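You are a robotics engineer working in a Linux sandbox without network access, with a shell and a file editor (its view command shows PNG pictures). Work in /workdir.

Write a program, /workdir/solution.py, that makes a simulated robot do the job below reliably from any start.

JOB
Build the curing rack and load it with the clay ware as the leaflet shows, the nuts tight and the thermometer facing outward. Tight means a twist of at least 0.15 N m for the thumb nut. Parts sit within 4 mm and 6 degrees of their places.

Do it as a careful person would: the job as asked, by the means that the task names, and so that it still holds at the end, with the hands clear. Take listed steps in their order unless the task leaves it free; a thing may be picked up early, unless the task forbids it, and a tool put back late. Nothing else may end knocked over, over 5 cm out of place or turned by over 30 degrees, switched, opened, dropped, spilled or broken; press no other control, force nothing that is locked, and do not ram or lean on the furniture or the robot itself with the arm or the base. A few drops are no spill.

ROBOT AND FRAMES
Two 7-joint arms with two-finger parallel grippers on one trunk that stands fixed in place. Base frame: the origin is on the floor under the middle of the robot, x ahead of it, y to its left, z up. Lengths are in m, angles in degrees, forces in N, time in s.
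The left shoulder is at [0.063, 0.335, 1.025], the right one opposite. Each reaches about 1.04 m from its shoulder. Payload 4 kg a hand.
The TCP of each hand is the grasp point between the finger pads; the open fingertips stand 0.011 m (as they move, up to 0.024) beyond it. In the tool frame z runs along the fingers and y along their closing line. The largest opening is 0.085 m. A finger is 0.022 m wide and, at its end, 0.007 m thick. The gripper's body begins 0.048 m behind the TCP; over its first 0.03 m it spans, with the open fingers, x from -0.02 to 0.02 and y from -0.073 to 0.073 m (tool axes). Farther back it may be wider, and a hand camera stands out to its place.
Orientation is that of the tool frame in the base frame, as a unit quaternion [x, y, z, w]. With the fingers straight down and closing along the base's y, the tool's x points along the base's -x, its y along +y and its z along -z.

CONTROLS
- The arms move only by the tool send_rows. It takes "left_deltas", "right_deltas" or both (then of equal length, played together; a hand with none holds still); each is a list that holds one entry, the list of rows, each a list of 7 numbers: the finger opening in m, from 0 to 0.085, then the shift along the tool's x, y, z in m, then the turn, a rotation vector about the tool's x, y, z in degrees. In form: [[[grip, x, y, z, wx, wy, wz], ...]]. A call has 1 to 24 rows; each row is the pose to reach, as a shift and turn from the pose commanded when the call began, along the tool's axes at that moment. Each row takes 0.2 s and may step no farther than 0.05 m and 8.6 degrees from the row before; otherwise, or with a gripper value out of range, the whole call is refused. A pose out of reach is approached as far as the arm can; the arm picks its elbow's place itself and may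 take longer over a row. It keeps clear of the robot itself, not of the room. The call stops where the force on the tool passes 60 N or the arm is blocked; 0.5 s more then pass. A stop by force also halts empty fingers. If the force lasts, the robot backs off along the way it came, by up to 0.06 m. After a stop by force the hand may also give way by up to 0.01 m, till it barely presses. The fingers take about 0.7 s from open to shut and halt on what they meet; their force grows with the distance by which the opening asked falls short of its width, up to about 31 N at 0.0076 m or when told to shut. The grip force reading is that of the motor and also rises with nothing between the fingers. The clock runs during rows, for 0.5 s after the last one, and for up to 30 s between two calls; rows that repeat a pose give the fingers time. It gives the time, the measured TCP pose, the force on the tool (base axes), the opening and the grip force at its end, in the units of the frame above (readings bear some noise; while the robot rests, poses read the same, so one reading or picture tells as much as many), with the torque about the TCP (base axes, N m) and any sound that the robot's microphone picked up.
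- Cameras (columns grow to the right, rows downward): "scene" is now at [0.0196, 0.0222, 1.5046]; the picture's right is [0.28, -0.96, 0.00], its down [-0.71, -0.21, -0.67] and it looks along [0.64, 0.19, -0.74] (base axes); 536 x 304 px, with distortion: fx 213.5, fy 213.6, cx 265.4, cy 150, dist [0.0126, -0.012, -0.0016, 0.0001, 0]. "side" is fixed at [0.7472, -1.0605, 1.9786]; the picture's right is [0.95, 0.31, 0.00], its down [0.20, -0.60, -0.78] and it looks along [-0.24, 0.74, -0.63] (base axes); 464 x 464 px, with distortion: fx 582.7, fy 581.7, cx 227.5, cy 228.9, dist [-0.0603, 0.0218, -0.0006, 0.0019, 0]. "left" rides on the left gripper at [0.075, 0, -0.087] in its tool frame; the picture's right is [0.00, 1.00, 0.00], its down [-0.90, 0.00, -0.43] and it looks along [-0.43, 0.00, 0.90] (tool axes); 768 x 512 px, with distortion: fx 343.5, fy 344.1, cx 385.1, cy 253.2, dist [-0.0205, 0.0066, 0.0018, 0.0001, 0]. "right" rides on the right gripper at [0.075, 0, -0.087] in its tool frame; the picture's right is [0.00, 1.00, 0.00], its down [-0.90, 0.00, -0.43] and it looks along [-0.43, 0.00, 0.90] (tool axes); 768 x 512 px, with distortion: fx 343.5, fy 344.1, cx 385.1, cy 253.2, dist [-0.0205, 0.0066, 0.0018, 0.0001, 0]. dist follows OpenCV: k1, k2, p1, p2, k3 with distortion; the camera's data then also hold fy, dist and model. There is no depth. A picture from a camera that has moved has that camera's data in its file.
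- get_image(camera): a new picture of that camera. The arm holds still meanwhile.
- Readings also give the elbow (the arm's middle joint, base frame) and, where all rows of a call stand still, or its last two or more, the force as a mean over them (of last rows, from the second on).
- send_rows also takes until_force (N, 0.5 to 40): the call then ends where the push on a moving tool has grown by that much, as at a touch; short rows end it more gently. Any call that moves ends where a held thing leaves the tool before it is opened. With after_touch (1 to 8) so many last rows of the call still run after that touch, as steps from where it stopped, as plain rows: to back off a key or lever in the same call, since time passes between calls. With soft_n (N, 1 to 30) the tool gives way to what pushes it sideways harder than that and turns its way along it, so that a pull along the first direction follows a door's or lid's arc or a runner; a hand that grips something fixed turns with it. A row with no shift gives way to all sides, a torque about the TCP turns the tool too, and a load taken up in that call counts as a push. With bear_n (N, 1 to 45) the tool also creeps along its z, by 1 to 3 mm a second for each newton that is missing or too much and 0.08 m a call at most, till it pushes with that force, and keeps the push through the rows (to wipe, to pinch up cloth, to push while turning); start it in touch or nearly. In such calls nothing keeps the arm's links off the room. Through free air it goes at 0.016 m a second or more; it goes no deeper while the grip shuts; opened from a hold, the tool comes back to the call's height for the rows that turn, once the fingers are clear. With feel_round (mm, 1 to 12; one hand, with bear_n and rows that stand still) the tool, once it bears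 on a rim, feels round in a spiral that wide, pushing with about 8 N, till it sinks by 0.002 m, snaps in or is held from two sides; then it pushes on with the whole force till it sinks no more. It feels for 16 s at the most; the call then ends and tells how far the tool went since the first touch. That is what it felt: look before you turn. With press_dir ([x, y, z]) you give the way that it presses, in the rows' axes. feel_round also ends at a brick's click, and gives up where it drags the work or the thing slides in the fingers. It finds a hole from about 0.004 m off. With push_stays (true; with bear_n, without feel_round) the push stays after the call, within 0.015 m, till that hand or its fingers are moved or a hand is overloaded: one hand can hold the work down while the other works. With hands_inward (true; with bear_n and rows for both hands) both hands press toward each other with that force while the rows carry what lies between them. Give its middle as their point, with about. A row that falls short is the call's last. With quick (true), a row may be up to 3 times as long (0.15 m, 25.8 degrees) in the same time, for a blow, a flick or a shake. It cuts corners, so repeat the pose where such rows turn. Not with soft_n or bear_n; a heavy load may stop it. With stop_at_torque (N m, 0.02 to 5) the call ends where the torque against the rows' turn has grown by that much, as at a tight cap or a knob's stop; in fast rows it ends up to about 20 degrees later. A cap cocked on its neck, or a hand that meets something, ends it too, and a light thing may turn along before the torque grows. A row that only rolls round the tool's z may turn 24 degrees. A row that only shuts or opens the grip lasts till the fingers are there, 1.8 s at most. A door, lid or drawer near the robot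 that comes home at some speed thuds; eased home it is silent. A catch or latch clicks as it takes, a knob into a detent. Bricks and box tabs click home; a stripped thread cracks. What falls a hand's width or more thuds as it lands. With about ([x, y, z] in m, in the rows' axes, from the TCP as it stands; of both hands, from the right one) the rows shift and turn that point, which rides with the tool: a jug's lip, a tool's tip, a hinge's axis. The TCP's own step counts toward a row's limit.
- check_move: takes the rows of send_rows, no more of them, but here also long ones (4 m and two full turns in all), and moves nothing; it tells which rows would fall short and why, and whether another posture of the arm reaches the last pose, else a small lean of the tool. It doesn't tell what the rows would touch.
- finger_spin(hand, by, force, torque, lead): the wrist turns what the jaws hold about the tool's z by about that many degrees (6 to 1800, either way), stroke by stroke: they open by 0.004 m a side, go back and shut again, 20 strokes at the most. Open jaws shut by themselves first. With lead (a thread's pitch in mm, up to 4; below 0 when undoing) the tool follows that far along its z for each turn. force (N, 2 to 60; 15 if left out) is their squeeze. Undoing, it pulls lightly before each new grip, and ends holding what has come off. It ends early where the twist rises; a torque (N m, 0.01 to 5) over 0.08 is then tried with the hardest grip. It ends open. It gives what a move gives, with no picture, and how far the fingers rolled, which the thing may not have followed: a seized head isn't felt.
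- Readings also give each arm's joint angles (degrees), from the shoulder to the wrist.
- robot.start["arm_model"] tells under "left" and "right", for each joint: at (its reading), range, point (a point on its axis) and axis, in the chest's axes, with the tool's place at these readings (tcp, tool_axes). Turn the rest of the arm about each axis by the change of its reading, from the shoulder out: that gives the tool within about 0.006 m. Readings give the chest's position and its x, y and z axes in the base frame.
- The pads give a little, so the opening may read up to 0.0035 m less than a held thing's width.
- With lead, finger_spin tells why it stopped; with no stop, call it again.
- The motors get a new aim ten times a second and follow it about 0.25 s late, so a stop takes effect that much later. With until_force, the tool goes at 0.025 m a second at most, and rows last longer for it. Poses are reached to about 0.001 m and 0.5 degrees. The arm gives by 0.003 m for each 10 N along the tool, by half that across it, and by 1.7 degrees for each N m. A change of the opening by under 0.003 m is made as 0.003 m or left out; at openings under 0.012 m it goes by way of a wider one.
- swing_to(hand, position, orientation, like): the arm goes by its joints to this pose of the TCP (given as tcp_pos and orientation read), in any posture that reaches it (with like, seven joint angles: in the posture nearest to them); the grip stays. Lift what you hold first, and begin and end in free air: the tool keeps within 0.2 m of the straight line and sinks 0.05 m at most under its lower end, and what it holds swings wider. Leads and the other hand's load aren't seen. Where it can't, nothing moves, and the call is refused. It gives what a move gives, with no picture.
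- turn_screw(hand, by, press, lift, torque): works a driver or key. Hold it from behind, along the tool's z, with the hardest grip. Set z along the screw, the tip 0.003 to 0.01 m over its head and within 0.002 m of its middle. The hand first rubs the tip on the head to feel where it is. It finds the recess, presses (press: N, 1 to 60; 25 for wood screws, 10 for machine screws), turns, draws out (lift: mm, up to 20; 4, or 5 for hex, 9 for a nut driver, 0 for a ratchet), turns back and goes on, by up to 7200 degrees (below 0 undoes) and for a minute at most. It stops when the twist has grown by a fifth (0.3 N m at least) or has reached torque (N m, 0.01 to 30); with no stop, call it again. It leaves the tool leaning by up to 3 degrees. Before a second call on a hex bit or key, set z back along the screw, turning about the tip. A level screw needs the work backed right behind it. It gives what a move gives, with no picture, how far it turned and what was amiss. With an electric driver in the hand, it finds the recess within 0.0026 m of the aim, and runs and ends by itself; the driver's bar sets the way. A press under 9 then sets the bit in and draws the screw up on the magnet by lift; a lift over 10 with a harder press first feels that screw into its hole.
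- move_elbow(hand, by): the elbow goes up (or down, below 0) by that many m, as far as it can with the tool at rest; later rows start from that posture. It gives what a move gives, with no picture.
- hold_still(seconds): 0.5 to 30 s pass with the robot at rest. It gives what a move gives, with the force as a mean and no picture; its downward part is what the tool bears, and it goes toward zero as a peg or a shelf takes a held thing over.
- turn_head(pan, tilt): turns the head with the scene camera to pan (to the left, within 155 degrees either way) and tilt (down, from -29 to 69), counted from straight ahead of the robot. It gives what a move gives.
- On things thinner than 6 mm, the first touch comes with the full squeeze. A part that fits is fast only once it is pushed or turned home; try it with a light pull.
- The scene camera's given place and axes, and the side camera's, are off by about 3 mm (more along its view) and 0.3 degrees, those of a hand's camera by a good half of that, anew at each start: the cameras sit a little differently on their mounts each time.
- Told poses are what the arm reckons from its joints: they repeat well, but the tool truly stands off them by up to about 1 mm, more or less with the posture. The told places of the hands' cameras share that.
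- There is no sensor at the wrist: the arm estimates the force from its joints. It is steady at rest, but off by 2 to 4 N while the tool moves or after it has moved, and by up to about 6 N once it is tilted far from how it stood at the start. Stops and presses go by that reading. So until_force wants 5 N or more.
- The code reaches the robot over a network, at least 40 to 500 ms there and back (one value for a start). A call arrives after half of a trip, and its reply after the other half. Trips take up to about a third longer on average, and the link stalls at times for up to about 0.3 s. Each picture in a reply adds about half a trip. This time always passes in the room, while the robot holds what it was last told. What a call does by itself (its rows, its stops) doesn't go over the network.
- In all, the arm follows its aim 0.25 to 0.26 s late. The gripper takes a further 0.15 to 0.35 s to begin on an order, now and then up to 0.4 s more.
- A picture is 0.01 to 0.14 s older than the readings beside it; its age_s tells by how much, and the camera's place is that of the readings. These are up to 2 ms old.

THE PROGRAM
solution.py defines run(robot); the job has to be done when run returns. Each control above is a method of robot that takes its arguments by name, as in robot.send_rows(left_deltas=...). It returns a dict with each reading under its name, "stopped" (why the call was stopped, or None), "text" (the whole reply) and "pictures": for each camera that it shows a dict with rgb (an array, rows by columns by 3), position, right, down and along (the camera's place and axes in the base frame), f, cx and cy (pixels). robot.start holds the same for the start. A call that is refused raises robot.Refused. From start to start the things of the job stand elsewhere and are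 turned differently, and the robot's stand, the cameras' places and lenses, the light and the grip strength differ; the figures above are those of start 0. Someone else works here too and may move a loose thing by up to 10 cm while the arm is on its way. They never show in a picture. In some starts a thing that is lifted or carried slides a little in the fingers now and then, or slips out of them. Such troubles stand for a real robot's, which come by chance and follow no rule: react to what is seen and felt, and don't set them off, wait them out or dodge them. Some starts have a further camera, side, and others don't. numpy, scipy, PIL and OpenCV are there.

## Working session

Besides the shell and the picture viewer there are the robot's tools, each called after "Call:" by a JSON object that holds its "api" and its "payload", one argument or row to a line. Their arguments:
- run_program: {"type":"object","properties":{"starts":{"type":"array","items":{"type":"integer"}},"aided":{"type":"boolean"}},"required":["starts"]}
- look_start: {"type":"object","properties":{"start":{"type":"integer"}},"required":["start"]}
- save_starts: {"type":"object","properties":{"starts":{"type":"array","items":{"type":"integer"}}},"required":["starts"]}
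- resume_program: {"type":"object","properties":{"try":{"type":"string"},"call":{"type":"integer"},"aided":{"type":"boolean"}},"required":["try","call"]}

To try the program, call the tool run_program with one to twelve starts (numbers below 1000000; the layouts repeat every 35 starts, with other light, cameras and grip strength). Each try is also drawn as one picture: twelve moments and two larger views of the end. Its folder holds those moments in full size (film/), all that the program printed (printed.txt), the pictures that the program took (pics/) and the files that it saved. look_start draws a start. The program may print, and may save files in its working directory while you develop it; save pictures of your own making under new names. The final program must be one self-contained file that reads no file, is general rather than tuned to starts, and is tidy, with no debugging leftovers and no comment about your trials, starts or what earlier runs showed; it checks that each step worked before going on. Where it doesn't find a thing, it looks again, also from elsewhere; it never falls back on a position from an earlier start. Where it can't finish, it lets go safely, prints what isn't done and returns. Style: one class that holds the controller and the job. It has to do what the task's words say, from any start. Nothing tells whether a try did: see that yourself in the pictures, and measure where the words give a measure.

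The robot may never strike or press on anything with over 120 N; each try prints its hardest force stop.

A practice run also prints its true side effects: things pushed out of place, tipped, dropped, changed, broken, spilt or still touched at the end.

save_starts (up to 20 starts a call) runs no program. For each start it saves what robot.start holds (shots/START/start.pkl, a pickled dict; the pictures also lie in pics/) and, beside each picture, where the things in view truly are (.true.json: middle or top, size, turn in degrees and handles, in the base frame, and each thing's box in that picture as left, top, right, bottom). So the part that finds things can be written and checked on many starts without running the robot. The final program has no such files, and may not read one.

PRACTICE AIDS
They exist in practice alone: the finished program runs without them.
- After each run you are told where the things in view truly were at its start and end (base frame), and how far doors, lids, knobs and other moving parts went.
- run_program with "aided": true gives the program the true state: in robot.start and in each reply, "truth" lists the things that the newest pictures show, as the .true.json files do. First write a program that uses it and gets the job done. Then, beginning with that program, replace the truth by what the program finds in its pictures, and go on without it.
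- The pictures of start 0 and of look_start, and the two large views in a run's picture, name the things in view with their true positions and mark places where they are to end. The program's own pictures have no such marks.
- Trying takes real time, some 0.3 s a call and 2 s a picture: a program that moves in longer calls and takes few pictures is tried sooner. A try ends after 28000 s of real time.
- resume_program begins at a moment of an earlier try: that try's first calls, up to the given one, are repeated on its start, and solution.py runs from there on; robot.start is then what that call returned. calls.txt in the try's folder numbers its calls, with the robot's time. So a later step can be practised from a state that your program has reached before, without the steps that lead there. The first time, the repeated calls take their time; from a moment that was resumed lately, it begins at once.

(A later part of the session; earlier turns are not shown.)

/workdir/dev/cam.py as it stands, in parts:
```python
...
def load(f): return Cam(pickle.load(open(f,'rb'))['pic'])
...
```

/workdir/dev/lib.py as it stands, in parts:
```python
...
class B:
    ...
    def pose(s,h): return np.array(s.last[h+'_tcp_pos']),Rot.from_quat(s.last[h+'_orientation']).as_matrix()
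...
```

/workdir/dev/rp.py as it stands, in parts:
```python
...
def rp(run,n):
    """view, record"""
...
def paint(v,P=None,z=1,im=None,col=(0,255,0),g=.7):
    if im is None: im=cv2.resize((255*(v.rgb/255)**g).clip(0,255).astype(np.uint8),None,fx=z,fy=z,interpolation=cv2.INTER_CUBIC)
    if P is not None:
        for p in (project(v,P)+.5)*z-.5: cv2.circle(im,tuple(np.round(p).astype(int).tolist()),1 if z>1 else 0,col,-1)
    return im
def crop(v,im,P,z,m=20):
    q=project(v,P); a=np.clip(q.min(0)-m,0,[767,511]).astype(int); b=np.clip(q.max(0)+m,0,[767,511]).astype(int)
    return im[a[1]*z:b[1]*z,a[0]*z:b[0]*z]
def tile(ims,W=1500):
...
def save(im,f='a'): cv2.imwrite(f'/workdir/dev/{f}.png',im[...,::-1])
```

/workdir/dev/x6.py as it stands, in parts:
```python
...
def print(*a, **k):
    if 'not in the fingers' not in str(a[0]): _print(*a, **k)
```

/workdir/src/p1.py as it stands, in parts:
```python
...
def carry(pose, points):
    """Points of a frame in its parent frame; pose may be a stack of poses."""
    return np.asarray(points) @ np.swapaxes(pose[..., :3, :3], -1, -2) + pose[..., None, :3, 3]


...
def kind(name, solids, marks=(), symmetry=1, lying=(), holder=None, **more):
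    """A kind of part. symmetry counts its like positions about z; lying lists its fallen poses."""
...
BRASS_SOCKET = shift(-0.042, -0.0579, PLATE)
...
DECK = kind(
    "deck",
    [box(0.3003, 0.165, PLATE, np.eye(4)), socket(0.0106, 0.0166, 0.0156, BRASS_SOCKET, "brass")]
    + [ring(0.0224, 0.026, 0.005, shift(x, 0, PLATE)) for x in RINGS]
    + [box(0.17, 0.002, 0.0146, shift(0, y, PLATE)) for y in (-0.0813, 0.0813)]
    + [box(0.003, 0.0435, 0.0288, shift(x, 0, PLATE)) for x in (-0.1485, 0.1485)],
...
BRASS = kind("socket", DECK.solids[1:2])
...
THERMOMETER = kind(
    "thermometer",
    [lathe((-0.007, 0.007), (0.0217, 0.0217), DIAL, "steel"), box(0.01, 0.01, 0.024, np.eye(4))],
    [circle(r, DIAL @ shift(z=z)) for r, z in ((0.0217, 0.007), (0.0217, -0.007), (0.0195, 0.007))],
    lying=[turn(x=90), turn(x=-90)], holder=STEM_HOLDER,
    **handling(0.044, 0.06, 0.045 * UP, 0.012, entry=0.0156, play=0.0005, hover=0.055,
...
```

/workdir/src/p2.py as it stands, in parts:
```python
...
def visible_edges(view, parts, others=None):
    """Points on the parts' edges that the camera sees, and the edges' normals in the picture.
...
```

```bash
cd /workdir/runs; grep -E "centre_on|stop_at|fill|SLID|!!" 034_start14/log.txt | sed -n '8,90p' | cut -c1-150
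```

```text
  290.9 c157  fill SEATED post cpu 25
  324.6 c178  fill SEATED post cpu 27
  358.6 c193   measure_load v61 SLID deck(0.5333,0.0150,1.0590 y-96.2 t3.3) err[-0.7,1.0,-1.0 y-0.2 T3] q1.77/2.03 in[ 40.1 -66.2  14.9]
  360.4 c195   measure_load v62 SLID deck(0.5353,0.0148,1.0460 y-96.2 t0.1) err[-0.7,1.8,-1.0 y-0.2 T0] q1.75/2.00 in[ 40.  -66.2  15.1]
  368.1 c199  fill SEATED deck cpu 29
  401.4 c215  fill OPEN nut cpu 31
  455.6 c245   centre_on v74 nut(0.6119,0.1380,1.0292 y-96.2 t0.0) err[-1.1,1.0,-0.8 T0] sunk0.0 q2.17
  469.9 c251   centre_on v75 nut(0.6122,0.1377,1.0289 y-96.2 t0.0) err[-0.8,0.7,-0.1 T0] sunk0.3 q2.19
  484.2 c257   centre_on v76 nut(0.6121,0.1378,1.0283 y-96.2 t0.0) err[-0.9,0.8,-0.7 T0] sunk0.8 q2.19
  498.3 c263   centre_on v77 nut(0.6123,0.1379,1.0275 y-96.2 t0.0) err[-0.7,0.9,-0.5 T0] sunk1.7 q2.17
  520.4 c273   centre_on v78 nut(0.6125,0.1379,1.0266 y-96.2 t0.0) err[-0.5,0.9,-0.4 T0] sunk2.6 q2.21
  541.0 c282   centre_on v79 nut(0.6124,0.1377,1.0255 y-96.2 t0.0) err[-0.6,0.7,-0.5 T0] sunk3.6 q2.20
  561.8 c291   centre_on v80 nut(0.6123,0.1385,1.0248 y-96.2 t0.0) err[-0.7,1.5,-0.2 T0] sunk4.3 q2.21
  584.1 c301   centre_on v81 nut(0.6122,0.1383,1.0243 y-96.2 t0.0) err[-0.8,1.3,0.3 T0] sunk4.8 q2.19
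  586.9 c303   order stop_at_=0.2 -> the torque grew by the amount asked  z1.0434 F[-1.0, 0.2, 0.9] w0.0252
  591.5 c306  fill SEATED nut cpu 34
  638.5 c330   centre_on v86 nut(0.4857,0.1524,1.0300 y-96.1 t0.0) err[-1.3,1.4,0.0 T0] sunk0.0 q2.18
  649.0 c336   centre_on v87 nut(0.4867,0.1524,1.0298 y-96.1 t0.0) err[-0.3,1.4,-0.2 T0] sunk0.2 q2.12
  659.6 c342   centre_on v88 nut(0.4861,0.1522,1.0296 y-96.1 t0.0) err[-0.9,2.2,-0.4 T0] sunk0.4 q2.11
  670.5 c348   centre_on v89 nut(0.4858,0.1519,1.0295 y-96.1 t0.0) err[-1.2,1.9,0.5 T0] sunk0.6 q2.12
  681.2 c354   centre_on v90 nut(0.4857,0.1517,1.0289 y-96.1 t0.0) err[-1.3,1.7,-0.1 T1] sunk1.2 q2.14
  691.9 c360   centre_on v91 nut(0.4859,0.1522,1.0288 y-96.1 t0.0) err[-1.1,2.2,-0.2 T0] sunk1.2 q2.12
  702.7 c366   centre_on v92 nut(0.4861,0.1516,1.0284 y-96.1 t0.0) err[-0.9,1.6,-0.6 T1] sunk1.6 q2.14
  720.6 c376   centre_on v93 nut(0.4855,0.1522,1.0282 y-96.1 t0.0) err[-0.5,1.2,0.2 T1] sunk1.8 q2.13
  736.5 c385   centre_on v94 nut(0.4858,0.1525,1.0277 y-96.1 t0.0) err[-0.2,1.5,-0.3 T1] sunk2.3 q2.16
  753.9 c395   centre_on v95 nut(0.4861,0.1523,1.0270 y-96.1 t0.0) err[-0.9,1.3,-0.0 T0] sunk3.1 q2.14
  769.9 c404   centre_on v96 nut(0.4860,0.1521,1.0264 y-96.1 t0.0) err[-1.0,1.1,-0.6 T0] sunk3.6 q2.13
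  785.9 c413   centre_on v97 nut(0.4861,0.1524,1.0259 y-96.1 t0.0) err[-0.9,2.4,-0.1 T0] sunk4.1 q2.17
  802.3 c422   centre_on v98 nut(0.4858,0.1523,1.0258 y-96.1 t0.0) err[-1.2,1.3,-0.2 T0] sunk4.2 q2.11
  805.4 c424   order stop_at_=0.2 -> the torque grew by the amount asked  z1.045 F[-0.7, -0.2, 1.0] w0.0252
  810.0 c427  fill SEATED nut cpu 36
  875.9 c467   centre_on v105 nut(0.5839,-0.1235,1.0294 y-96.0 t0.0) err[-0.1,1.5,-0.6 T0] sunk0.0 q2.10
  889.6 c473   centre_on v106 nut(0.5840,-0.1233,1.0293 y-96.0 t0.0) err[0.0,1.7,0.3 T0] sunk0.1 q2.12
  903.8 c479   centre_on v107 nut(0.5839,-0.1233,1.0286 y-96.0 t0.0) err[-0.1,1.7,-0.4 T0] sunk0.8 q2.10
  918.3 c485   centre_on v108 nut(0.5835,-0.1230,1.0279 y-96.0 t0.0) err[-0.5,2.0,-0.1 T0] sunk1.5 q2.09
  939.6 c495   centre_on v109 nut(0.5838,-0.1230,1.0274 y-96.0 t0.0) err[-0.2,2.0,0.4 T0] sunk2.0 q2.16
  959.6 c504   centre_on v110 nut(0.5836,-0.1229,1.0259 y-96.0 t0.0) err[-0.4,2.1,-0.1 T0] sunk3.5 q2.14
  981.2 c514   centre_on v111 nut(0.5837,-0.1227,1.0256 y-96.0 t0.0) err[-0.3,2.3,0.6 T0] sunk3.8 q2.13
 1003.3 c524   centre_on v112 nut(0.5835,-0.1231,1.0244 y-96.0 t0.0) err[-0.5,1.9,0.4 T0] sunk5.1 q2.14
 1023.3 c533   centre_on v113 nut(0.5834,-0.1232,1.0241 y-96.0 t0.0) err[-0.6,1.8,0.1 T0] sunk5.3 q2.14
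 1026.3 c535   order stop_at_=0.2 -> the torque grew by the amount asked  z1.0439 F[-2.8, 0.7, 1.1] w0.026
 1030.5 c538  fill SEATED nut cpu 39
 1083.8 c569   centre_on v119 nut(0.4586,-0.1085,1.0294 y-96.1 t0.0) err[-125.4,16.5,5.4 T0] sunk0.0 q2.08
 1098.2 c575   centre_on v120 nut(0.4584,-0.1084,1.0293 y-96.1 t0.0) err[-125.6,16.6,5.3 T0] sunk0.2 q2.07
 1112.4 c581   centre_on v121 nut(0.4585,-0.1087,1.0289 y-96.1 t0.0) err[-125.5,16.3,4.9 T0] sunk0.6 q2.02
 1126.6 c587   centre_on v122 nut(0.4579,-0.1081,1.0286 y-96.1 t0.0) err[-126.1,16.9,4.6 T0] sunk0.9 q2.03
 1140.9 c593   centre_on v123 nut(0.4581,-0.1082,1.0277 y-96.1 t0.0) err[-125.9,16.8,3.7 T0] sunk1.7 q2.07
 1161.3 c603   centre_on v124 nut(0.4578,-0.1078,1.0271 y-96.1 t0.0) err[-126.2,17.2,3.1 T0] sunk2.3 q2.05
 1180.3 c612   centre_on v125 nut(0.4578,-0.1078,1.0260 y-96.1 t0.0) err[-125.2,17.2,1.0 T0] sunk3.5 q2.05
 1201.3 c622   centre_on v126 nut(0.4574,-0.1074,1.0253 y-96.1 t0.0) err[-125.6,17.6,0.3 T0] sunk4.1 q2.10
 1222.4 c632   centre_on v127 nut(0.4576,-0.1088,1.0245 y-96.1 t0.0) err[-125.4,16.2,0.5 T0] sunk4.9 q2.10
 1243.1 c642   centre_on v128 nut(0.4578,-0.1089,1.0243 y-96.1 t0.0) err[-125.2,16.1,0.3 T0] sunk5.2 q2.10
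 1245.9 c644   order stop_at_=0.2 -> the torque grew by the amount asked  z1.0439 F[-1.7, 0.9, 1.6] w0.0252
 1250.4 c647  fill SEATED nut cpu 42
 1278.0 c659  fill OPEN beaker cpu 47
 1312.1 c678  fill SEATED beaker cpu 51
 1348.7 c699  fill SEATED beaker cpu 55
 1385.8 c718  fill SEATED beaker cpu 59
 1455.7 c757  fill SEATED thermometer cpu 61
```

View /workdir/runs/034_start0/film.png

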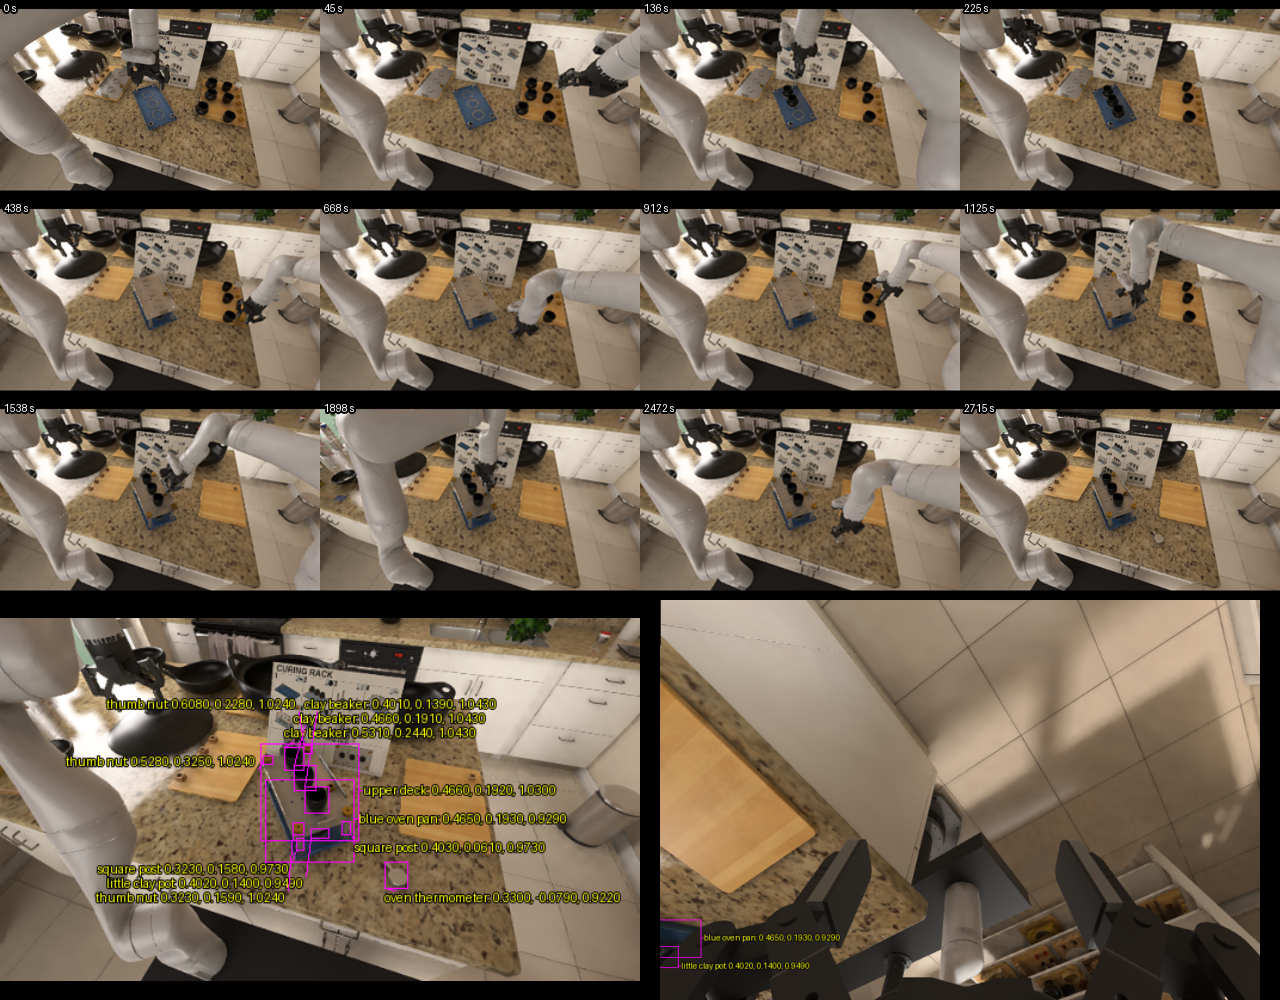

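```bash
cd /workdir/runs; sed -n '398,428p;528,543p' 034_start0/log.txt | cut -c1-200
```

```text
 1450.1 c813   examine v164x1 thermometer(0.7305,-0.2905,0.9572 y-90.4 t0.0) err[-0.5,-0.5,-0.8 y0.6 T0] q1.38 s1.00 dial1
 1450.1 c813   next_move right cost1.0 pitch20 direct
 1450.1 c813   pick thermometer(0.7305,-0.2905,0.9572 y-90.4 t0.0) right
 1457.1 c816    examine v165x1 thermometer(0.7309,-0.2912,0.9573 y-90.7 t0.0) err[-0.1,-1.2,-0.7 y0.3 T0] q1.28 s0.89 dial0
 1460.6 c818    order until_fo=8.0 ->None  z0.978 F[0.3, 0.2, 2.4] w0.0605
 1464.7 c821     order until_fo=14.0 ->None  z1.0061 F[0.7, -0.4, 2.0] w0.0437
 1464.7 c821    lift v166 e[-0.1 -0.8 -0.4] w0.0437 F30.4 tilt28 right
 1471.1 c824   measure_load v167 thermometer(0.4813,0.1286,1.1093 y38.8 t0.8) err[0.3,-0.4,-2.7 y-0.2 T4] q1.46/1.47 in[-4.3 -4.  20.6]
 1471.1 c824   measure_seat v167 deck(0.4654,0.1911,1.0283 y39.1 t0.0) err[-0.6,-0.9,-1.7 y0.1 T0] q1.98
 1472.8 c826   measure_seat v168 deck(0.4654,0.1914,1.0285 y39.2 t0.0) err[-0.6,-0.6,-1.5 y0.2 T0] q1.60
 1474.1 c828   measure_seat v169 deck(0.4654,0.1914,1.0283 y39.1 t0.0) err[-0.6,-0.6,-1.7 y0.1 T0] q1.66
 1476.2 c829   order until_fo=6.0 -> the force on the tool changed by as much as was a  z1.0853 F[-1.2, -0.2, 0.4] w0.0437
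 1479.9 c832   order until_fo=6.0 -> the force on the tool changed by as much as was a  z1.0854 F[-0.9, -0.4, 0.9] w0.0437
 1483.6 c835   order until_fo=6.0 -> the force on the tool changed by as much as was a  z1.0854 F[-0.9, 0.2, 0.7] w0.0437
 1487.2 c838   order until_fo=6.0 -> the force on the tool changed by as much as was a  z1.0854 F[-0.5, 0.2, 1.1] w0.0437
 1490.8 c841   order until_fo=6.0 -> the force on the tool changed by as much as was a  z1.0855 F[-1.1, 0.1, 1.0] w0.0437
 1494.5 c844   order until_fo=6.0 -> the force on the tool changed by as much as was a  z1.0854 F[-2.1, 0.2, 0.3] w0.0437
 1498.2 c847   order until_fo=6.0 -> the force on the tool changed by as much as was a  z1.0851 F[-2.1, -0.4, 0.5] w0.0437
 1500.5 c850   measure_load v170 thermometer(0.4808,0.1292,1.1105 y39.1 t0.2) err[0.8,0.2,-2.5 y0.1 T4] q1.43/1.59 in[-4.4 -4.  20.7]
 1500.5 c850   measure_seat v170 deck(0.4654,0.1914,1.0282 y39.1 t0.0) err[-0.6,-0.6,-1.8 y0.1 T0] q1.96
 1502.1 c852   measure_seat v171 deck(0.4653,0.1913,1.0283 y39.1 t0.0) err[-0.7,-0.7,-1.7 y0.1 T0] q1.62
 1503.5 c854   measure_seat v172 deck(0.4653,0.1914,1.0282 y39.1 t0.0) err[-0.7,-0.6,-1.8 y0.1 T0] q1.62
 1504.8 c856   measure_seat v173 deck(0.4653,0.1912,1.0281 y39.1 t0.0) err[-0.7,-0.8,-1.9 y0.1 T0] q1.60
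 1506.3 c858   measure_seat v174 deck(0.4653,0.1915,1.0284 y39.1 t0.0) err[-0.7,-0.5,-1.6 y0.1 T0] q1.64
 1508.4 c859   order until_fo=6.0 -> the force on the tool changed by as much as was a  z1.0852 F[-1.4, -1.2, 1.6] w0.0437
 1512.0 c862   order until_fo=6.0 -> the force on the tool changed by as much as was a  z1.0851 F[-1.2, -1.2, 1.7] w0.0437
 1515.6 c865   order until_fo=6.0 -> the force on the tool changed by as much as was a  z1.0857 F[-1.7, -0.2, 1.7] w0.0437
 1519.2 c868   order until_fo=6.0 -> the force on the tool changed by as much as was a  z1.0855 F[-2.7, -0.4, 1.7] w0.0437
 1522.8 c871   order until_fo=6.0 -> the force on the tool changed by as much as was a  z1.0853 F[-2.2, -0.9, 1.9] w0.0437
 1526.4 c874   order until_fo=6.0 -> the force on the tool changed by as much as was a  z1.0853 F[-2.1, -1.0, 1.8] w0.0437
 1530.0 c877   order until_fo=6.0 -> the force on the tool changed by as much as was a  z1.085 F[-2.3, -1.1, 1.8] w0.0437
 1806.3 c1090    order until_fo=14.0 ->None  z0.9972 F[-0.1, 0.5, -1.2] w0.0437
 1806.3 c1090   lift v208 e[-0.5  0.1 -0. ] w0.0437 F30.9 tilt0 left
 1809.5 c1092  measure_load v209 thermometer(0.4584,0.1082,1.1051 y39.4 t1.2) err[-0.6,0.2,-1.9 y0.4 T0] q1.55/1.55 in[-1.5  0.2 23. ]
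 1809.5 c1092  measure_seat v209 deck(0.4668,0.1910,1.0300 y39.0 t0.0) err[0.8,-1.0,0.0 y0.0 T0] q1.83
 1811.2 c1094  measure_seat v210 deck(0.4668,0.1904,1.0303 y39.3 t0.0) err[0.8,-1.6,0.3 y0.3 T0] q1.56
 1812.5 c1096  measure_seat v211 deck(0.4667,0.1905,1.0305 y39.4 t0.0) err[0.7,-1.5,0.5 y0.4 T0] q1.55
 1813.8 c1098  measure_seat v212 deck(0.4671,0.1909,1.0298 y39.3 t0.0) err[1.1,-1.1,-0.2 y0.3 T0] q1.62
 1815.3 c1100  measure_seat v213 deck(0.4669,0.1905,1.0302 y39.3 t0.0) err[0.9,-1.5,0.2 y0.3 T0] q1.63
 1818.6 c1102  order until_fo=6.0 -> the force on the tool changed by as much as was a  z1.0872 F[1.3, 0.1, 0.5] w0.0437
 1822.4 c1105  order until_fo=6.0 -> the force on the tool changed by as much as was a  z1.0873 F[-0.2, -0.2, 0.5] w0.0437
 1826.2 c1108  order until_fo=6.0 -> the force on the tool changed by as much as was a  z1.087 F[1.2, 0.0, 0.0] w0.0437
 1830.0 c1111  order until_fo=6.0 -> the force on the tool changed by as much as was a  z1.087 F[0.6, 0.8, -0.2] w0.0437
 1833.8 c1114  order until_fo=6.0 -> the force on the tool changed by as much as was a  z1.087 F[0.3, 1.3, 0.7] w0.0437
 1837.5 c1117  order until_fo=6.0 -> the force on the tool changed by as much as was a  z1.0872 F[0.1, 1.3, 1.3] w0.0437
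 1841.4 c1120  order until_fo=6.0 -> the force on the tool changed by as much as was a  z1.0871 F[0.9, 1.2, 0.0] w0.0437
 1843.8 c1123  measure_load v214 thermometer(0.4597,0.1084,1.1062 y39.4 t0.2) err[-0.3,0.4,-1.8 y0.4 T1] q1.45/1.48 in[-1.4  0.1 22.9]
```

```bash
cd /workdir/runs; awk '$1>591 && $1<812' 034_start14/log.txt | cut -c1-190 | grep -v centre_on; sed -n '330,345p;400,427p' 034_start14/calls.txt | cut -c1-220
```

```text
  591.5 c306  fill SEATED nut cpu 34
  591.5 c306   next_move right cost1.7 pitch-0 direct
  591.5 c306   pick nut(0.5426,-0.4781,0.9324 y0.0 t0.0) right
  605.8 c313    examine v82x1 nut(0.5430,-0.4803,0.9325 y0.0 t0.0) err[1.0,1.7,0.5 T0] q1.82 s1.00
  609.8 c315    order until_fo=8.0 ->None  z0.9521 F[-1.0, 0.4, 1.7] w0.038
  609.8 c316    examine v83x2 nut(0.5431,-0.4806,0.9325 y0.0 t0.0) err[1.1,1.4,0.5 T0] q1.85 s1.00
  613.3 c318     order until_fo=14.0 ->None  z0.9692 F[-1.4, 1.1, 0.0] w0.0252
  613.3 c318    lift v83 e[ 0.   1.  -0.1] w0.0252 F29.9 tilt0 right
  623.2 c321   measure_load v84 nut(0.4802,0.1435,1.0520 y153.6 t0.2) err[-0.8,1.5,0.0 T0] q2.14/2.17 in[-0.1 -0.  19.8]
  623.2 c321   measure_seat v84 deck(0.5346,0.0150,1.0296 y-96.1 t0.0) err[-1.4,2.0,-0.4 y-0.1 T0] q1.36
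  625.5 c323   measure_seat v85 deck(0.5343,0.0150,1.0299 y-96.1 t0.0) err[-1.7,2.0,-0.1 y-0.1 T0] q1.40
  628.3 c324   order until_fo=6.0 -> the force on the tool changed by as much as was a  z1.0505 F[-1.3, -0.1, 0.9] w0.0252
  632.6 c326   order bear_n=5 ->None  z1.0502 F[0.2, 0.5, 3.4] w0.0252
  638.5 c330    order until_fo=8.0 ->None  z1.0487 F[-1.4, 0.7, 0.7] w0.0385
  643.1 c332   order bear_n=5 ->None  z1.0484 F[0.4, 0.3, 4.6] w0.0252
  649.0 c336    order until_fo=8.0 ->None  z1.0487 F[-1.1, 0.0, -0.3] w0.0385
  653.7 c338   order bear_n=5 ->None  z1.0483 F[0.9, 0.3, 4.0] w0.0252
  659.6 c342    order until_fo=8.0 ->None  z1.0481 F[-0.6, 1.0, 0.0] w0.0385
  664.5 c344   order bear_n=5 ->None  z1.0476 F[1.3, 1.0, 5.0] w0.0252
  670.5 c348    order until_fo=8.0 ->None  z1.0488 F[-1.1, 0.6, 0.1] w0.0385
  675.4 c350   order bear_n=5 ->None  z1.0484 F[0.5, 1.5, 4.8] w0.0252
  681.2 c354    order until_fo=8.0 ->None  z1.0482 F[-0.9, -0.3, 0.1] w0.0385
  686.0 c356   order bear_n=5 ->None  z1.0475 F[0.3, 0.3, 4.1] w0.0252
  691.9 c360    order until_fo=8.0 ->None  z1.0486 F[-1.1, 0.1, -0.1] w0.0385
  696.8 c362   order bear_n=5 ->None  z1.0478 F[0.4, 1.5, 4.4] w0.0252
  702.7 c366    order until_fo=8.0 ->None  z1.047 F[-0.4, 0.5, 0.4] w0.0385
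  720.6 c376    order until_fo=8.0 ->None  z1.0478 F[-1.4, 1.4, 0.1] w0.0385
  753.9 c395    order until_fo=8.0 ->None  z1.0464 F[-0.8, 0.8, 1.5] w0.0385
  805.4 c424   order stop_at_=0.2 -> the torque grew by the amount asked  z1.045 F[-0.7, -0.2, 1.0] w0.0252
  810.0 c427  fill SEATED nut cpu 36
  810.0 c427   next_move right cost0.7 pitch-0 direct
  810.0 c427   pick nut(0.6003,-0.4756,0.9325 y0.0 t0.0) right
330 638.5 s send_rows
331 639.9 s send_rows
332 643.1 s send_rows
333 645.0 s send_rows
334 647.6 s send_rows
335 647.8 s get_image
336 649.0 s send_rows
337 650.5 s send_rows
338 653.7 s send_rows
339 655.6 s send_rows
340 658.1 s send_rows
341 658.3 s get_image
342 659.6 s send_rows
343 661.3 s send_rows
344 664.5 s send_rows
345 666.6 s send_rows
400 763.5 s send_rows
401 765.9 s send_rows
402 767.4 s send_rows
403 769.9 s send_rows
404 770.1 s get_image
405 771.7 s send_rows
406 774.1 s send_rows
407 775.6 s send_rows
408 778.1 s send_rows
409 779.6 s send_rows
410 782.0 s send_rows
411 783.5 s send_rows
412 785.9 s send_rows
413 786.2 s get_image
414 787.9 s send_rows
415 790.3 s send_rows
416 791.8 s send_rows
417 794.2 s send_rows
418 795.7 s send_rows
419 798.1 s send_rows
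420 799.9 s send_rows
421 802.3 s send_rows
422 802.5 s get_image
423 804.3 s send_rows
424 805.4 s send_rows
425 806.9 s send_rows
426 808.0 s send_rows
427 810.0 s send_rows
```

```bash
cd /workdir/dev; export OMP_NUM_THREADS=1 OPENBLAS_NUM_THREADS=1; cat > t1.py <<'E'
from rp import *
ims=[]
for n in (85,86,92,98,81,113):
    v,d=rp('034_start14',n); ims.append(paint(v)[130:470,150:620])
    print(n,[(s[4].get('stroke'),s[4].get('hand')) for s in d.seats if s[0]=='NUT'],[(t['name'][:5],t['centre'],t['tilt']) for t in d.truth if t['name'] in('thumb nut','upper deck','square post') and abs(t['centre'][1]-.14)<.14])
save(tile(ims))
E
python3 t1.py | cut -c1-420
```

```text
85 [(180, 'left'), (None, None), (None, None), (None, None)] [('upper', [0.536, 0.013, 1.03], 0), ('squar', [0.613, 0.137, 0.973], 0), ('squar', [0.487, 0.15, 0.973], 0), ('thumb', [0.613, 0.137, 1.024], 0), ('thumb', [0.487, 0.152, 1.037], 0)]
86 [(180, 'left'), (90, 'right'), (None, None), (None, None)] [('upper', [0.536, 0.013, 1.03], 0), ('squar', [0.613, 0.137, 0.973], 0), ('squar', [0.487, 0.151, 0.973], 0), ('thumb', [0.613, 0.137, 1.024], 0), ('thumb', [0.487, 0.151, 1.03], 0)]
92 [(180, 'left'), (90, 'right'), (None, None), (None, None)] [('upper', [0.536, 0.013, 1.03], 0), ('squar', [0.613, 0.137, 0.973], 0), ('squar', [0.487, 0.15, 0.973], 1), ('thumb', [0.613, 0.137, 1.024], 0), ('thumb', [0.487, 0.15, 1.029], 1)]
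98 [(180, 'left'), (90, 'right'), (None, None), (None, None)] [('upper', [0.536, 0.013, 1.03], 0), ('squar', [0.612, 0.137, 0.973], 0), ('squar', [0.487, 0.151, 0.973], 0), ('thumb', [0.612, 0.137, 1.024], 0), ('thumb', [0.487, 0.151, 1.026], 0)]
81 [(180, 'left'), (None, None), (None, None), (None, None)] [('upper', [0.536, 0.013, 1.03], 0), ('squar', [0.613, 0.137, 0.973], 0), ('squar', [0.487, 0.151, 0.973], 0), ('thumb', [0.613, 0.137, 1.024], 0)]
113 [(180, 'left'), (90, 'right'), (180, 'right'), (None, None)] [('upper', [0.536, 0.013, 1.03], 0), ('squar', [0.612, 0.137, 0.973], 0), ('squar', [0.487, 0.151, 0.973], 0), ('thumb', [0.612, 0.137, 1.024], 0), ('thumb', [0.487, 0.151, 1.026], 0)]
```

View /workdir/dev/a.png

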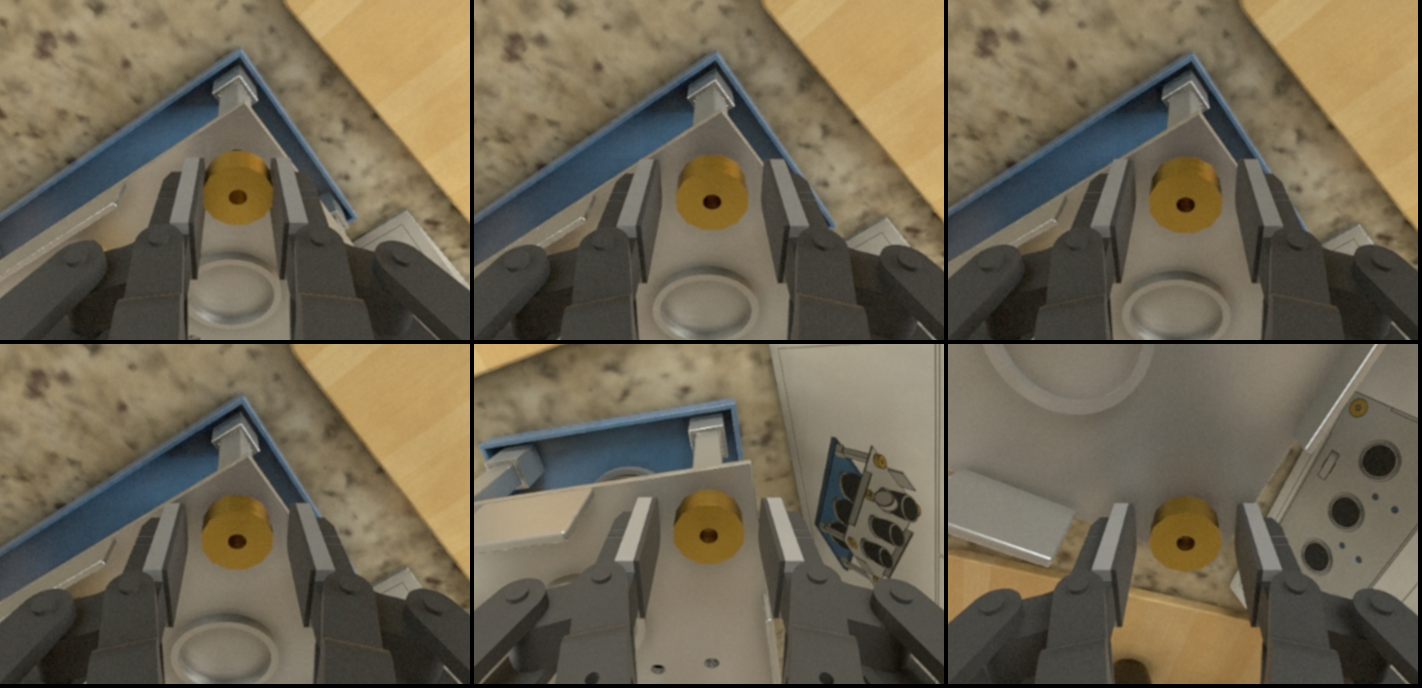

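```bash
cd /workdir/dev; export OMP_NUM_THREADS=1 OPENBLAS_NUM_THREADS=1; cat > t1.py <<'E'
from rp import *
ims=[]
for run,n in (('034_start0',167),('034_start0',169),('034_start0',209),('034_start0',213)):
    v,d=rp(run,n)
    th=[p for p in d.parts if p.kind is THERMOMETER][0]; dk=[p for p in d.parts if p.kind is DECK][0]
    im=paint(v,visible_edges(v,[th],[])[0],3); im=paint(v,visible_edges(v,[dk],[th])[0],3,im,(255,0,0))
    P=np.vstack([carry(th.pose,th.kind.points),carry(dk.pose,BRASS.points)])
    ims.append(crop(v,im,P,3,25))
    print(n,[(t['name'][:5],t['centre'],t['tilt'],t['yaw']) for t in d.truth if t['name'] in('oven thermometer','upper deck')], (dk.pose@BRASS_SOCKET)[:3,3], th.pose[:3,3])
save(tile(ims,1700))
E
python3 t1.py | cut -c1-420; cd ../runs; for r in 028*; do echo $r $(grep -c . $r/log.txt) $(grep "fill.*thermo" $r/log.txt | cut -c1-80); done
```

```text
167 [('upper', [0.466, 0.192, 1.03], 0, 39.0), ('oven ', [0.481, 0.129, 1.112], 4, 39.0)] [0.4692 0.1193 1.0155] [0.4812 0.1295 1.0771]
169 [('upper', [0.466, 0.192, 1.03], 0, 39.0), ('oven ', [0.469, 0.119, 1.069], 4, 39.0)] [0.4694 0.12   1.0156] [0.4697 0.1199 1.034 ]
209 [('upper', [0.466, 0.192, 1.03], 0, 39.0), ('oven ', [0.459, 0.108, 1.107], 0, 39.0)] [0.4709 0.119  1.0176] [0.4589 0.1088 1.0729]
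213 [('upper', [0.466, 0.192, 1.03], 0, 39.0), ('oven ', [0.473, 0.118, 1.07], 1, 39.0)] [0.4712 0.1195 1.0169] [0.472  0.12   1.0345]
028_start0 283
028_start14 538 1951.9 c975 fill SEATED thermometer cpu 70
028_start2 179
028_start20 549 2081.1 c1068 fill SEATED thermometer cpu 59
028_start3 587 2303.3 c1129 fill SEATED thermometer cpu 65
028_start50 573 2139.4 c1116 fill SEATED thermometer cpu 60
```

View /workdir/dev/a.png

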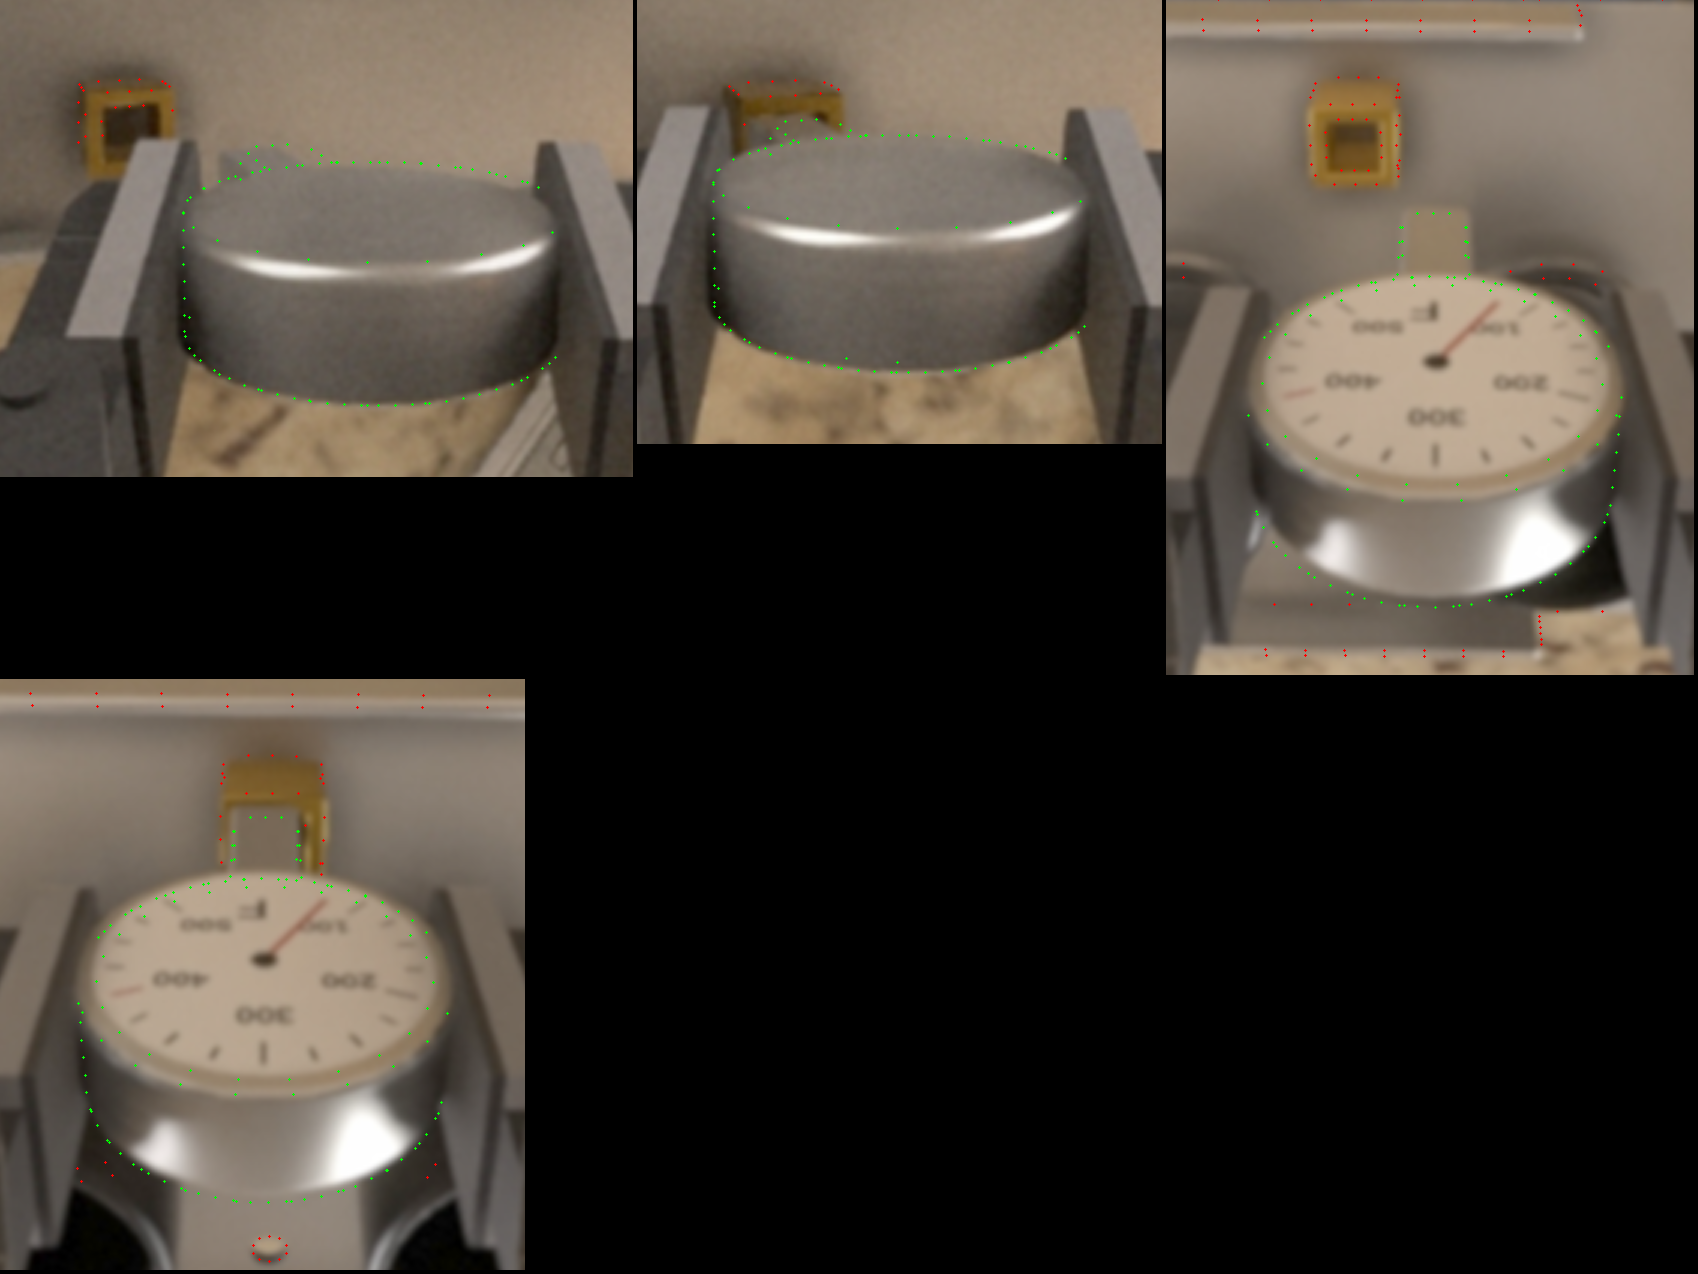

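```bash
cd /workdir/runs; for f in $(ls -d 0[12]*_start* 034_start14); do [ -f $f/log.txt ] && grep -H -E "measure_load.*thermometer" $f/log.txt | head -2 | sed 's/log.txt.*measure_load//' | cut -c1-170; done | tail -20; for r in 028_start14 028_start20 028_start3 028_start50 034_start14; do echo $r; grep -A14 "pick thermometer" $r/log.txt | grep -E "lift|order until_fo=6|examine" | cut -c1-150 | sed 's/the force on the tool changed by as much as was a//'; done; grep -h -A3 '"oven thermometer"' ../shots/0/pics/*right*.true.json ../shots/0/pics/*scene*.true.json | head -c 600; python3 - <<'E'
import json,glob
S=set()
for f in glob.glob('/workdir/shots/*/pics/*.true.json'):
    d=json.load(open(f)); d=d if isinstance(d,list) else d['things']
    for t in d:
        if t['name']=='oven thermometer': S.add(tuple(t['size']))
print(S)
E
```

```text
020_start5/ v130 thermometer(0.3293,0.0000,0.9686 y-0.2 t1.1) err[-0.7,0.0,-2.4 y0.8 T1] q1.46/1.56 in[-4.9  0.2 21.9]
020_start5/ v134 thermometer(0.4404,0.1981,1.0847 y-4.5 t1.2) err[-1.6,0.1,-2.3 y-0.5 T1] q1.47/1.53 in[-1.5 -0.  23.2]
028_start14/ v194 thermometer(0.4807,0.0474,1.1051 y-95.9 t0.4) err[-0.3,1.4,-1.9 y0.1 T0] q1.61/1.62 in[-5.1  0.  21.8]
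028_start20/ v185 thermometer(0.4840,0.0008,1.1017 y-61.3 t0.8) err[0.0,-0.2,-1.3 y-0.3 T1] q1.65/1.70 in[-5.1  0.1 21.6]
028_start3/ v207 thermometer(0.4122,0.0707,1.1023 y-91.5 t1.0) err[1.2,1.7,-1.7 y0.5 T1] q1.51/1.60 in[-5.2  0.2 21.6]
028_start50/ v193 thermometer(0.4645,0.0214,1.1031 y-78.7 t0.8) err[0.5,-0.6,-1.9 y0.3 T0] q1.63/1.73 in[-5.4 -0.1 21.5]
034_start14/ v157 thermometer(0.4785,0.0461,1.1038 y-95.8 t0.3) err[-0.5,1.1,-2.2 y0.2 T0] q1.62/1.65 in[-4.7 -0.1 22. ]
028_start14
 1920.8 c955    examine v192x1 thermometer(0.7293,-0.4666,0.9573 y-87.5 t0.0) err[0.3,1.4,-0.7 y-0.5 T0] q1.52 s1.00 dial0
 1929.2 c960    lift v193 e[-0.7  0.6 -0. ] w0.0437 F29.5 tilt20 right
 1948.5 c972   order until_fo=6.0 ->   z1.0713 F[-1.5, 0.1, 1.8] w0.0437
 1951.9 c975   examine v199x1 thermometer(0.4830,0.0625,1.0486 y-95.9 t0.0) err[-0.0,1.5,-1.4 y0.1 T0] q1.60 s0.92 dial0
028_start20
 2037.2 c1035   examine v182x1 thermometer(0.7693,-0.4727,0.9576 y-90.0 t0.0) err[0.3,0.3,-0.4 y-0.0 T0] q1.44 s1.00 dial0
 2046.2 c1042   lift v184 e[-0.2 -0.1 -0.1] w0.0435 F29.2 tilt20 right
 2061.2 c1053  order until_fo=6.0 ->   z1.0862 F[0.5, -1.0, -3.0] w0.0435
 2064.8 c1056  order until_fo=6.0 ->   z1.0875 F[0.1, -1.9, -1.8] w0.0435
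 2068.4 c1059  order until_fo=6.0 ->   z1.0872 F[0.1, -1.8, -1.5] w0.0435
028_start3
 2255.1 c1096   examine v205x1 thermometer(0.7315,-0.4069,0.9570 y-89.3 t0.0) err[1.5,1.1,-1.0 y0.7 T0] q1.47 s1.00 dial0
 2263.6 c1101   lift v206 e[-0.3  0.6 -0.1] w0.0435 F25.8 tilt20 right
 2282.1 c1114  order until_fo=6.0 ->   z1.086 F[-0.2, 0.0, 1.6] w0.0435
 2286.1 c1117  order until_fo=6.0 ->   z1.0867 F[-1.0, -0.1, 1.5] w0.0435
 2290.1 c1120  order until_fo=6.0 ->   z1.0858 F[0.2, -0.9, 2.2] w0.0435
 2294.0 c1123  order until_fo=6.0 ->   z1.0853 F[0.6, -0.3, 1.3] w0.0435
028_start50
 2110.8 c1095   examine v191x1 thermometer(0.7332,-0.4797,0.9573 y-89.4 t0.0) err[0.2,-0.7,-0.7 y-0.4 T0] q1.54 s1.00 dial0
 2118.3 c1100   lift v192 e[-0.7  0.1 -0.3] w0.0436 F30.6 tilt20 right
 2136.4 c1113  order until_fo=6.0 ->   z1.071 F[0.8, 1.1, 2.5] w0.0436
 2139.4 c1116  examine v198x1 thermometer(0.4615,0.0364,1.0482 y-78.9 t0.0) err[0.5,-0.6,-1.8 y0.1 T0] q1.67 s0.92 dial0
034_start14
 1407.9 c725    examine v154x1 thermometer(0.7295,-0.4666,0.9573 y-87.6 t0.0) err[0.5,1.4,-0.7 y-0.6 T0] q1.52 s1.00 dial0
 1417.8 c732    lift v156 e[-0.5  0.1  0.3] w0.0437 F29.3 tilt20 right
 1429.6 c739   order until_fo=6.0 ->   z1.0855 F[-2.7, 0.9, 1.3] w0.0437
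 1433.7 c742   order until_fo=6.0 ->   z1.0868 F[-1.0, 0.3, 2.7] w0.0437
 1437.8 c745   order until_fo=6.0 ->   z1.0868 F[-1.2, 0.4, 1.8] w0.0437
 1442.0 c748   order until_fo=6.0 ->   z1.087 F[-1.3, 0.1, 1.4] w0.0437
 1446.2 c751   order until_fo=6.0 ->   z1.0867 F[-1.5, -0.3, 1.4] w0.0437
{"time_s": 0.0, "things": [{"name": "blue oven pan", "centre": [0.466, 0.192, 0.929], "size": [0.3, 0.165, 0.028], "yaw": -140.0, "tilt": 0, "foot_top_z": [0.915, 0.943]}, {"name": "upper deck", "centre": [0.584, 0.494, 0.941], "size": [0.3, 0.165, 0.032], "yaw": 2.0, "tilt": 0, "foot_top_z": [0.925, 0.957]}, {"name": "square post", "centre": [0.464, 0.615, 0.979], "size": [0.014, 0.014, 0.108], "yaw": -88.0, "tilt": 0, "foot_top_z": [0.925, 1.033]}, {"name": "square post", "centre": [0.534, 0.617, 0.979], "size": [0.014, 0.014, 0.108], "yaw": -88.0, "tilt": 0, "foot_top_z": [0.925, 1.033]}, {{(0.044, 0.014, 0.067)}
```

```bash
cd /workdir; grep -l "feel_round" dev/*.py src*/*.py runs/*/log.txt runs/*/printed.txt runs/*/solution.py 2>/dev/null | head; ls runs/034_start0 | grep -v "^v[0-9]" | tr '\n' ' '; for r in runs/028_* runs/034_*; do echo $r $(awk '/pick (post|deck|pot|beaker|nut|therm)/{k=$4; sub(/\(.*/,"",k); n=0} /until_fo=6.0/{n++} /fill SEATED/{printf "%s:%d ", substr(k,1,3), n}' $r/log.txt); done
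```

```text
dev/x2.py
src_v1/p4.py
src_v2/p4.py
runs/019_start2/log.txt
runs/019_start20/log.txt
runs/019_start3/log.txt
runs/019_start5/log.txt
runs/010_start3/solution.py
runs/011_start3/solution.py
runs/019_start2/solution.py
calls.txt film film.png log.txt pics printed.txt s0048.pkl s0070.pkl s0116.pkl s0139.pkl s0160.pkl s0195.pkl s0227.pkl s0257.pkl s0275.pkl s0371.pkl s0391.pkl s0502.pkl s0610.pkl s0738.pkl s0762.pkl s0786.pkl s0809.pkl s1524.pkl s1548.pkl s1567.pkl s1586.pkl s1605.pkl s1624.pkl s1643.pkl s1662.pkl solution.py runs/028_start0 pot:1 pot:1 pot:1 pos:1 pos:11 pos:3 pos:4 dec:1 nut:1
runs/028_start14 pot:1 pot:1 pot:1 pos:1 pos:1 pos:1 pos:1 dec:1 nut:2 nut:1 nut:7 nut:5 bea:1 bea:1 bea:1 the:1
runs/028_start2 pot:1 pot:1 pot:1 pos:1 pos:1 pos:1 pos:5 dec:1
runs/028_start20 pot:1 pot:1 pot:1 pos:1 pos:1 pos:1 pos:1 dec:1 nut:2 nut:3 nut:1 nut:3 bea:1 bea:1 bea:1 the:5
runs/028_start3 pot:1 pot:1 pot:1 pos:1 pos:2 pos:1 pos:1 dec:1 nut:4 nut:1 nut:3 nut:1 bea:1 bea:1 bea:1 the:5
runs/028_start50 pot:5 pot:1 pot:1 pos:1 pos:1 pos:1 pos:1 dec:1 nut:1 nut:3 nut:1 nut:3 bea:1 bea:1 bea:1 the:1
runs/034_start0 pot:1 pot:1 pot:1 pos:1 pos:1 pos:5 pos:4 dec:1 nut:1 nut:3 nut:1 nut:10 bea:1 bea:1 bea:1
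runs/034_start14 pot:1 pot:1 pot:1 pos:1 pos:1 pos:2 pos:1 dec:1 nut:1 nut:1 nut:6 nut:4 bea:1 bea:1 bea:1 the:6
```

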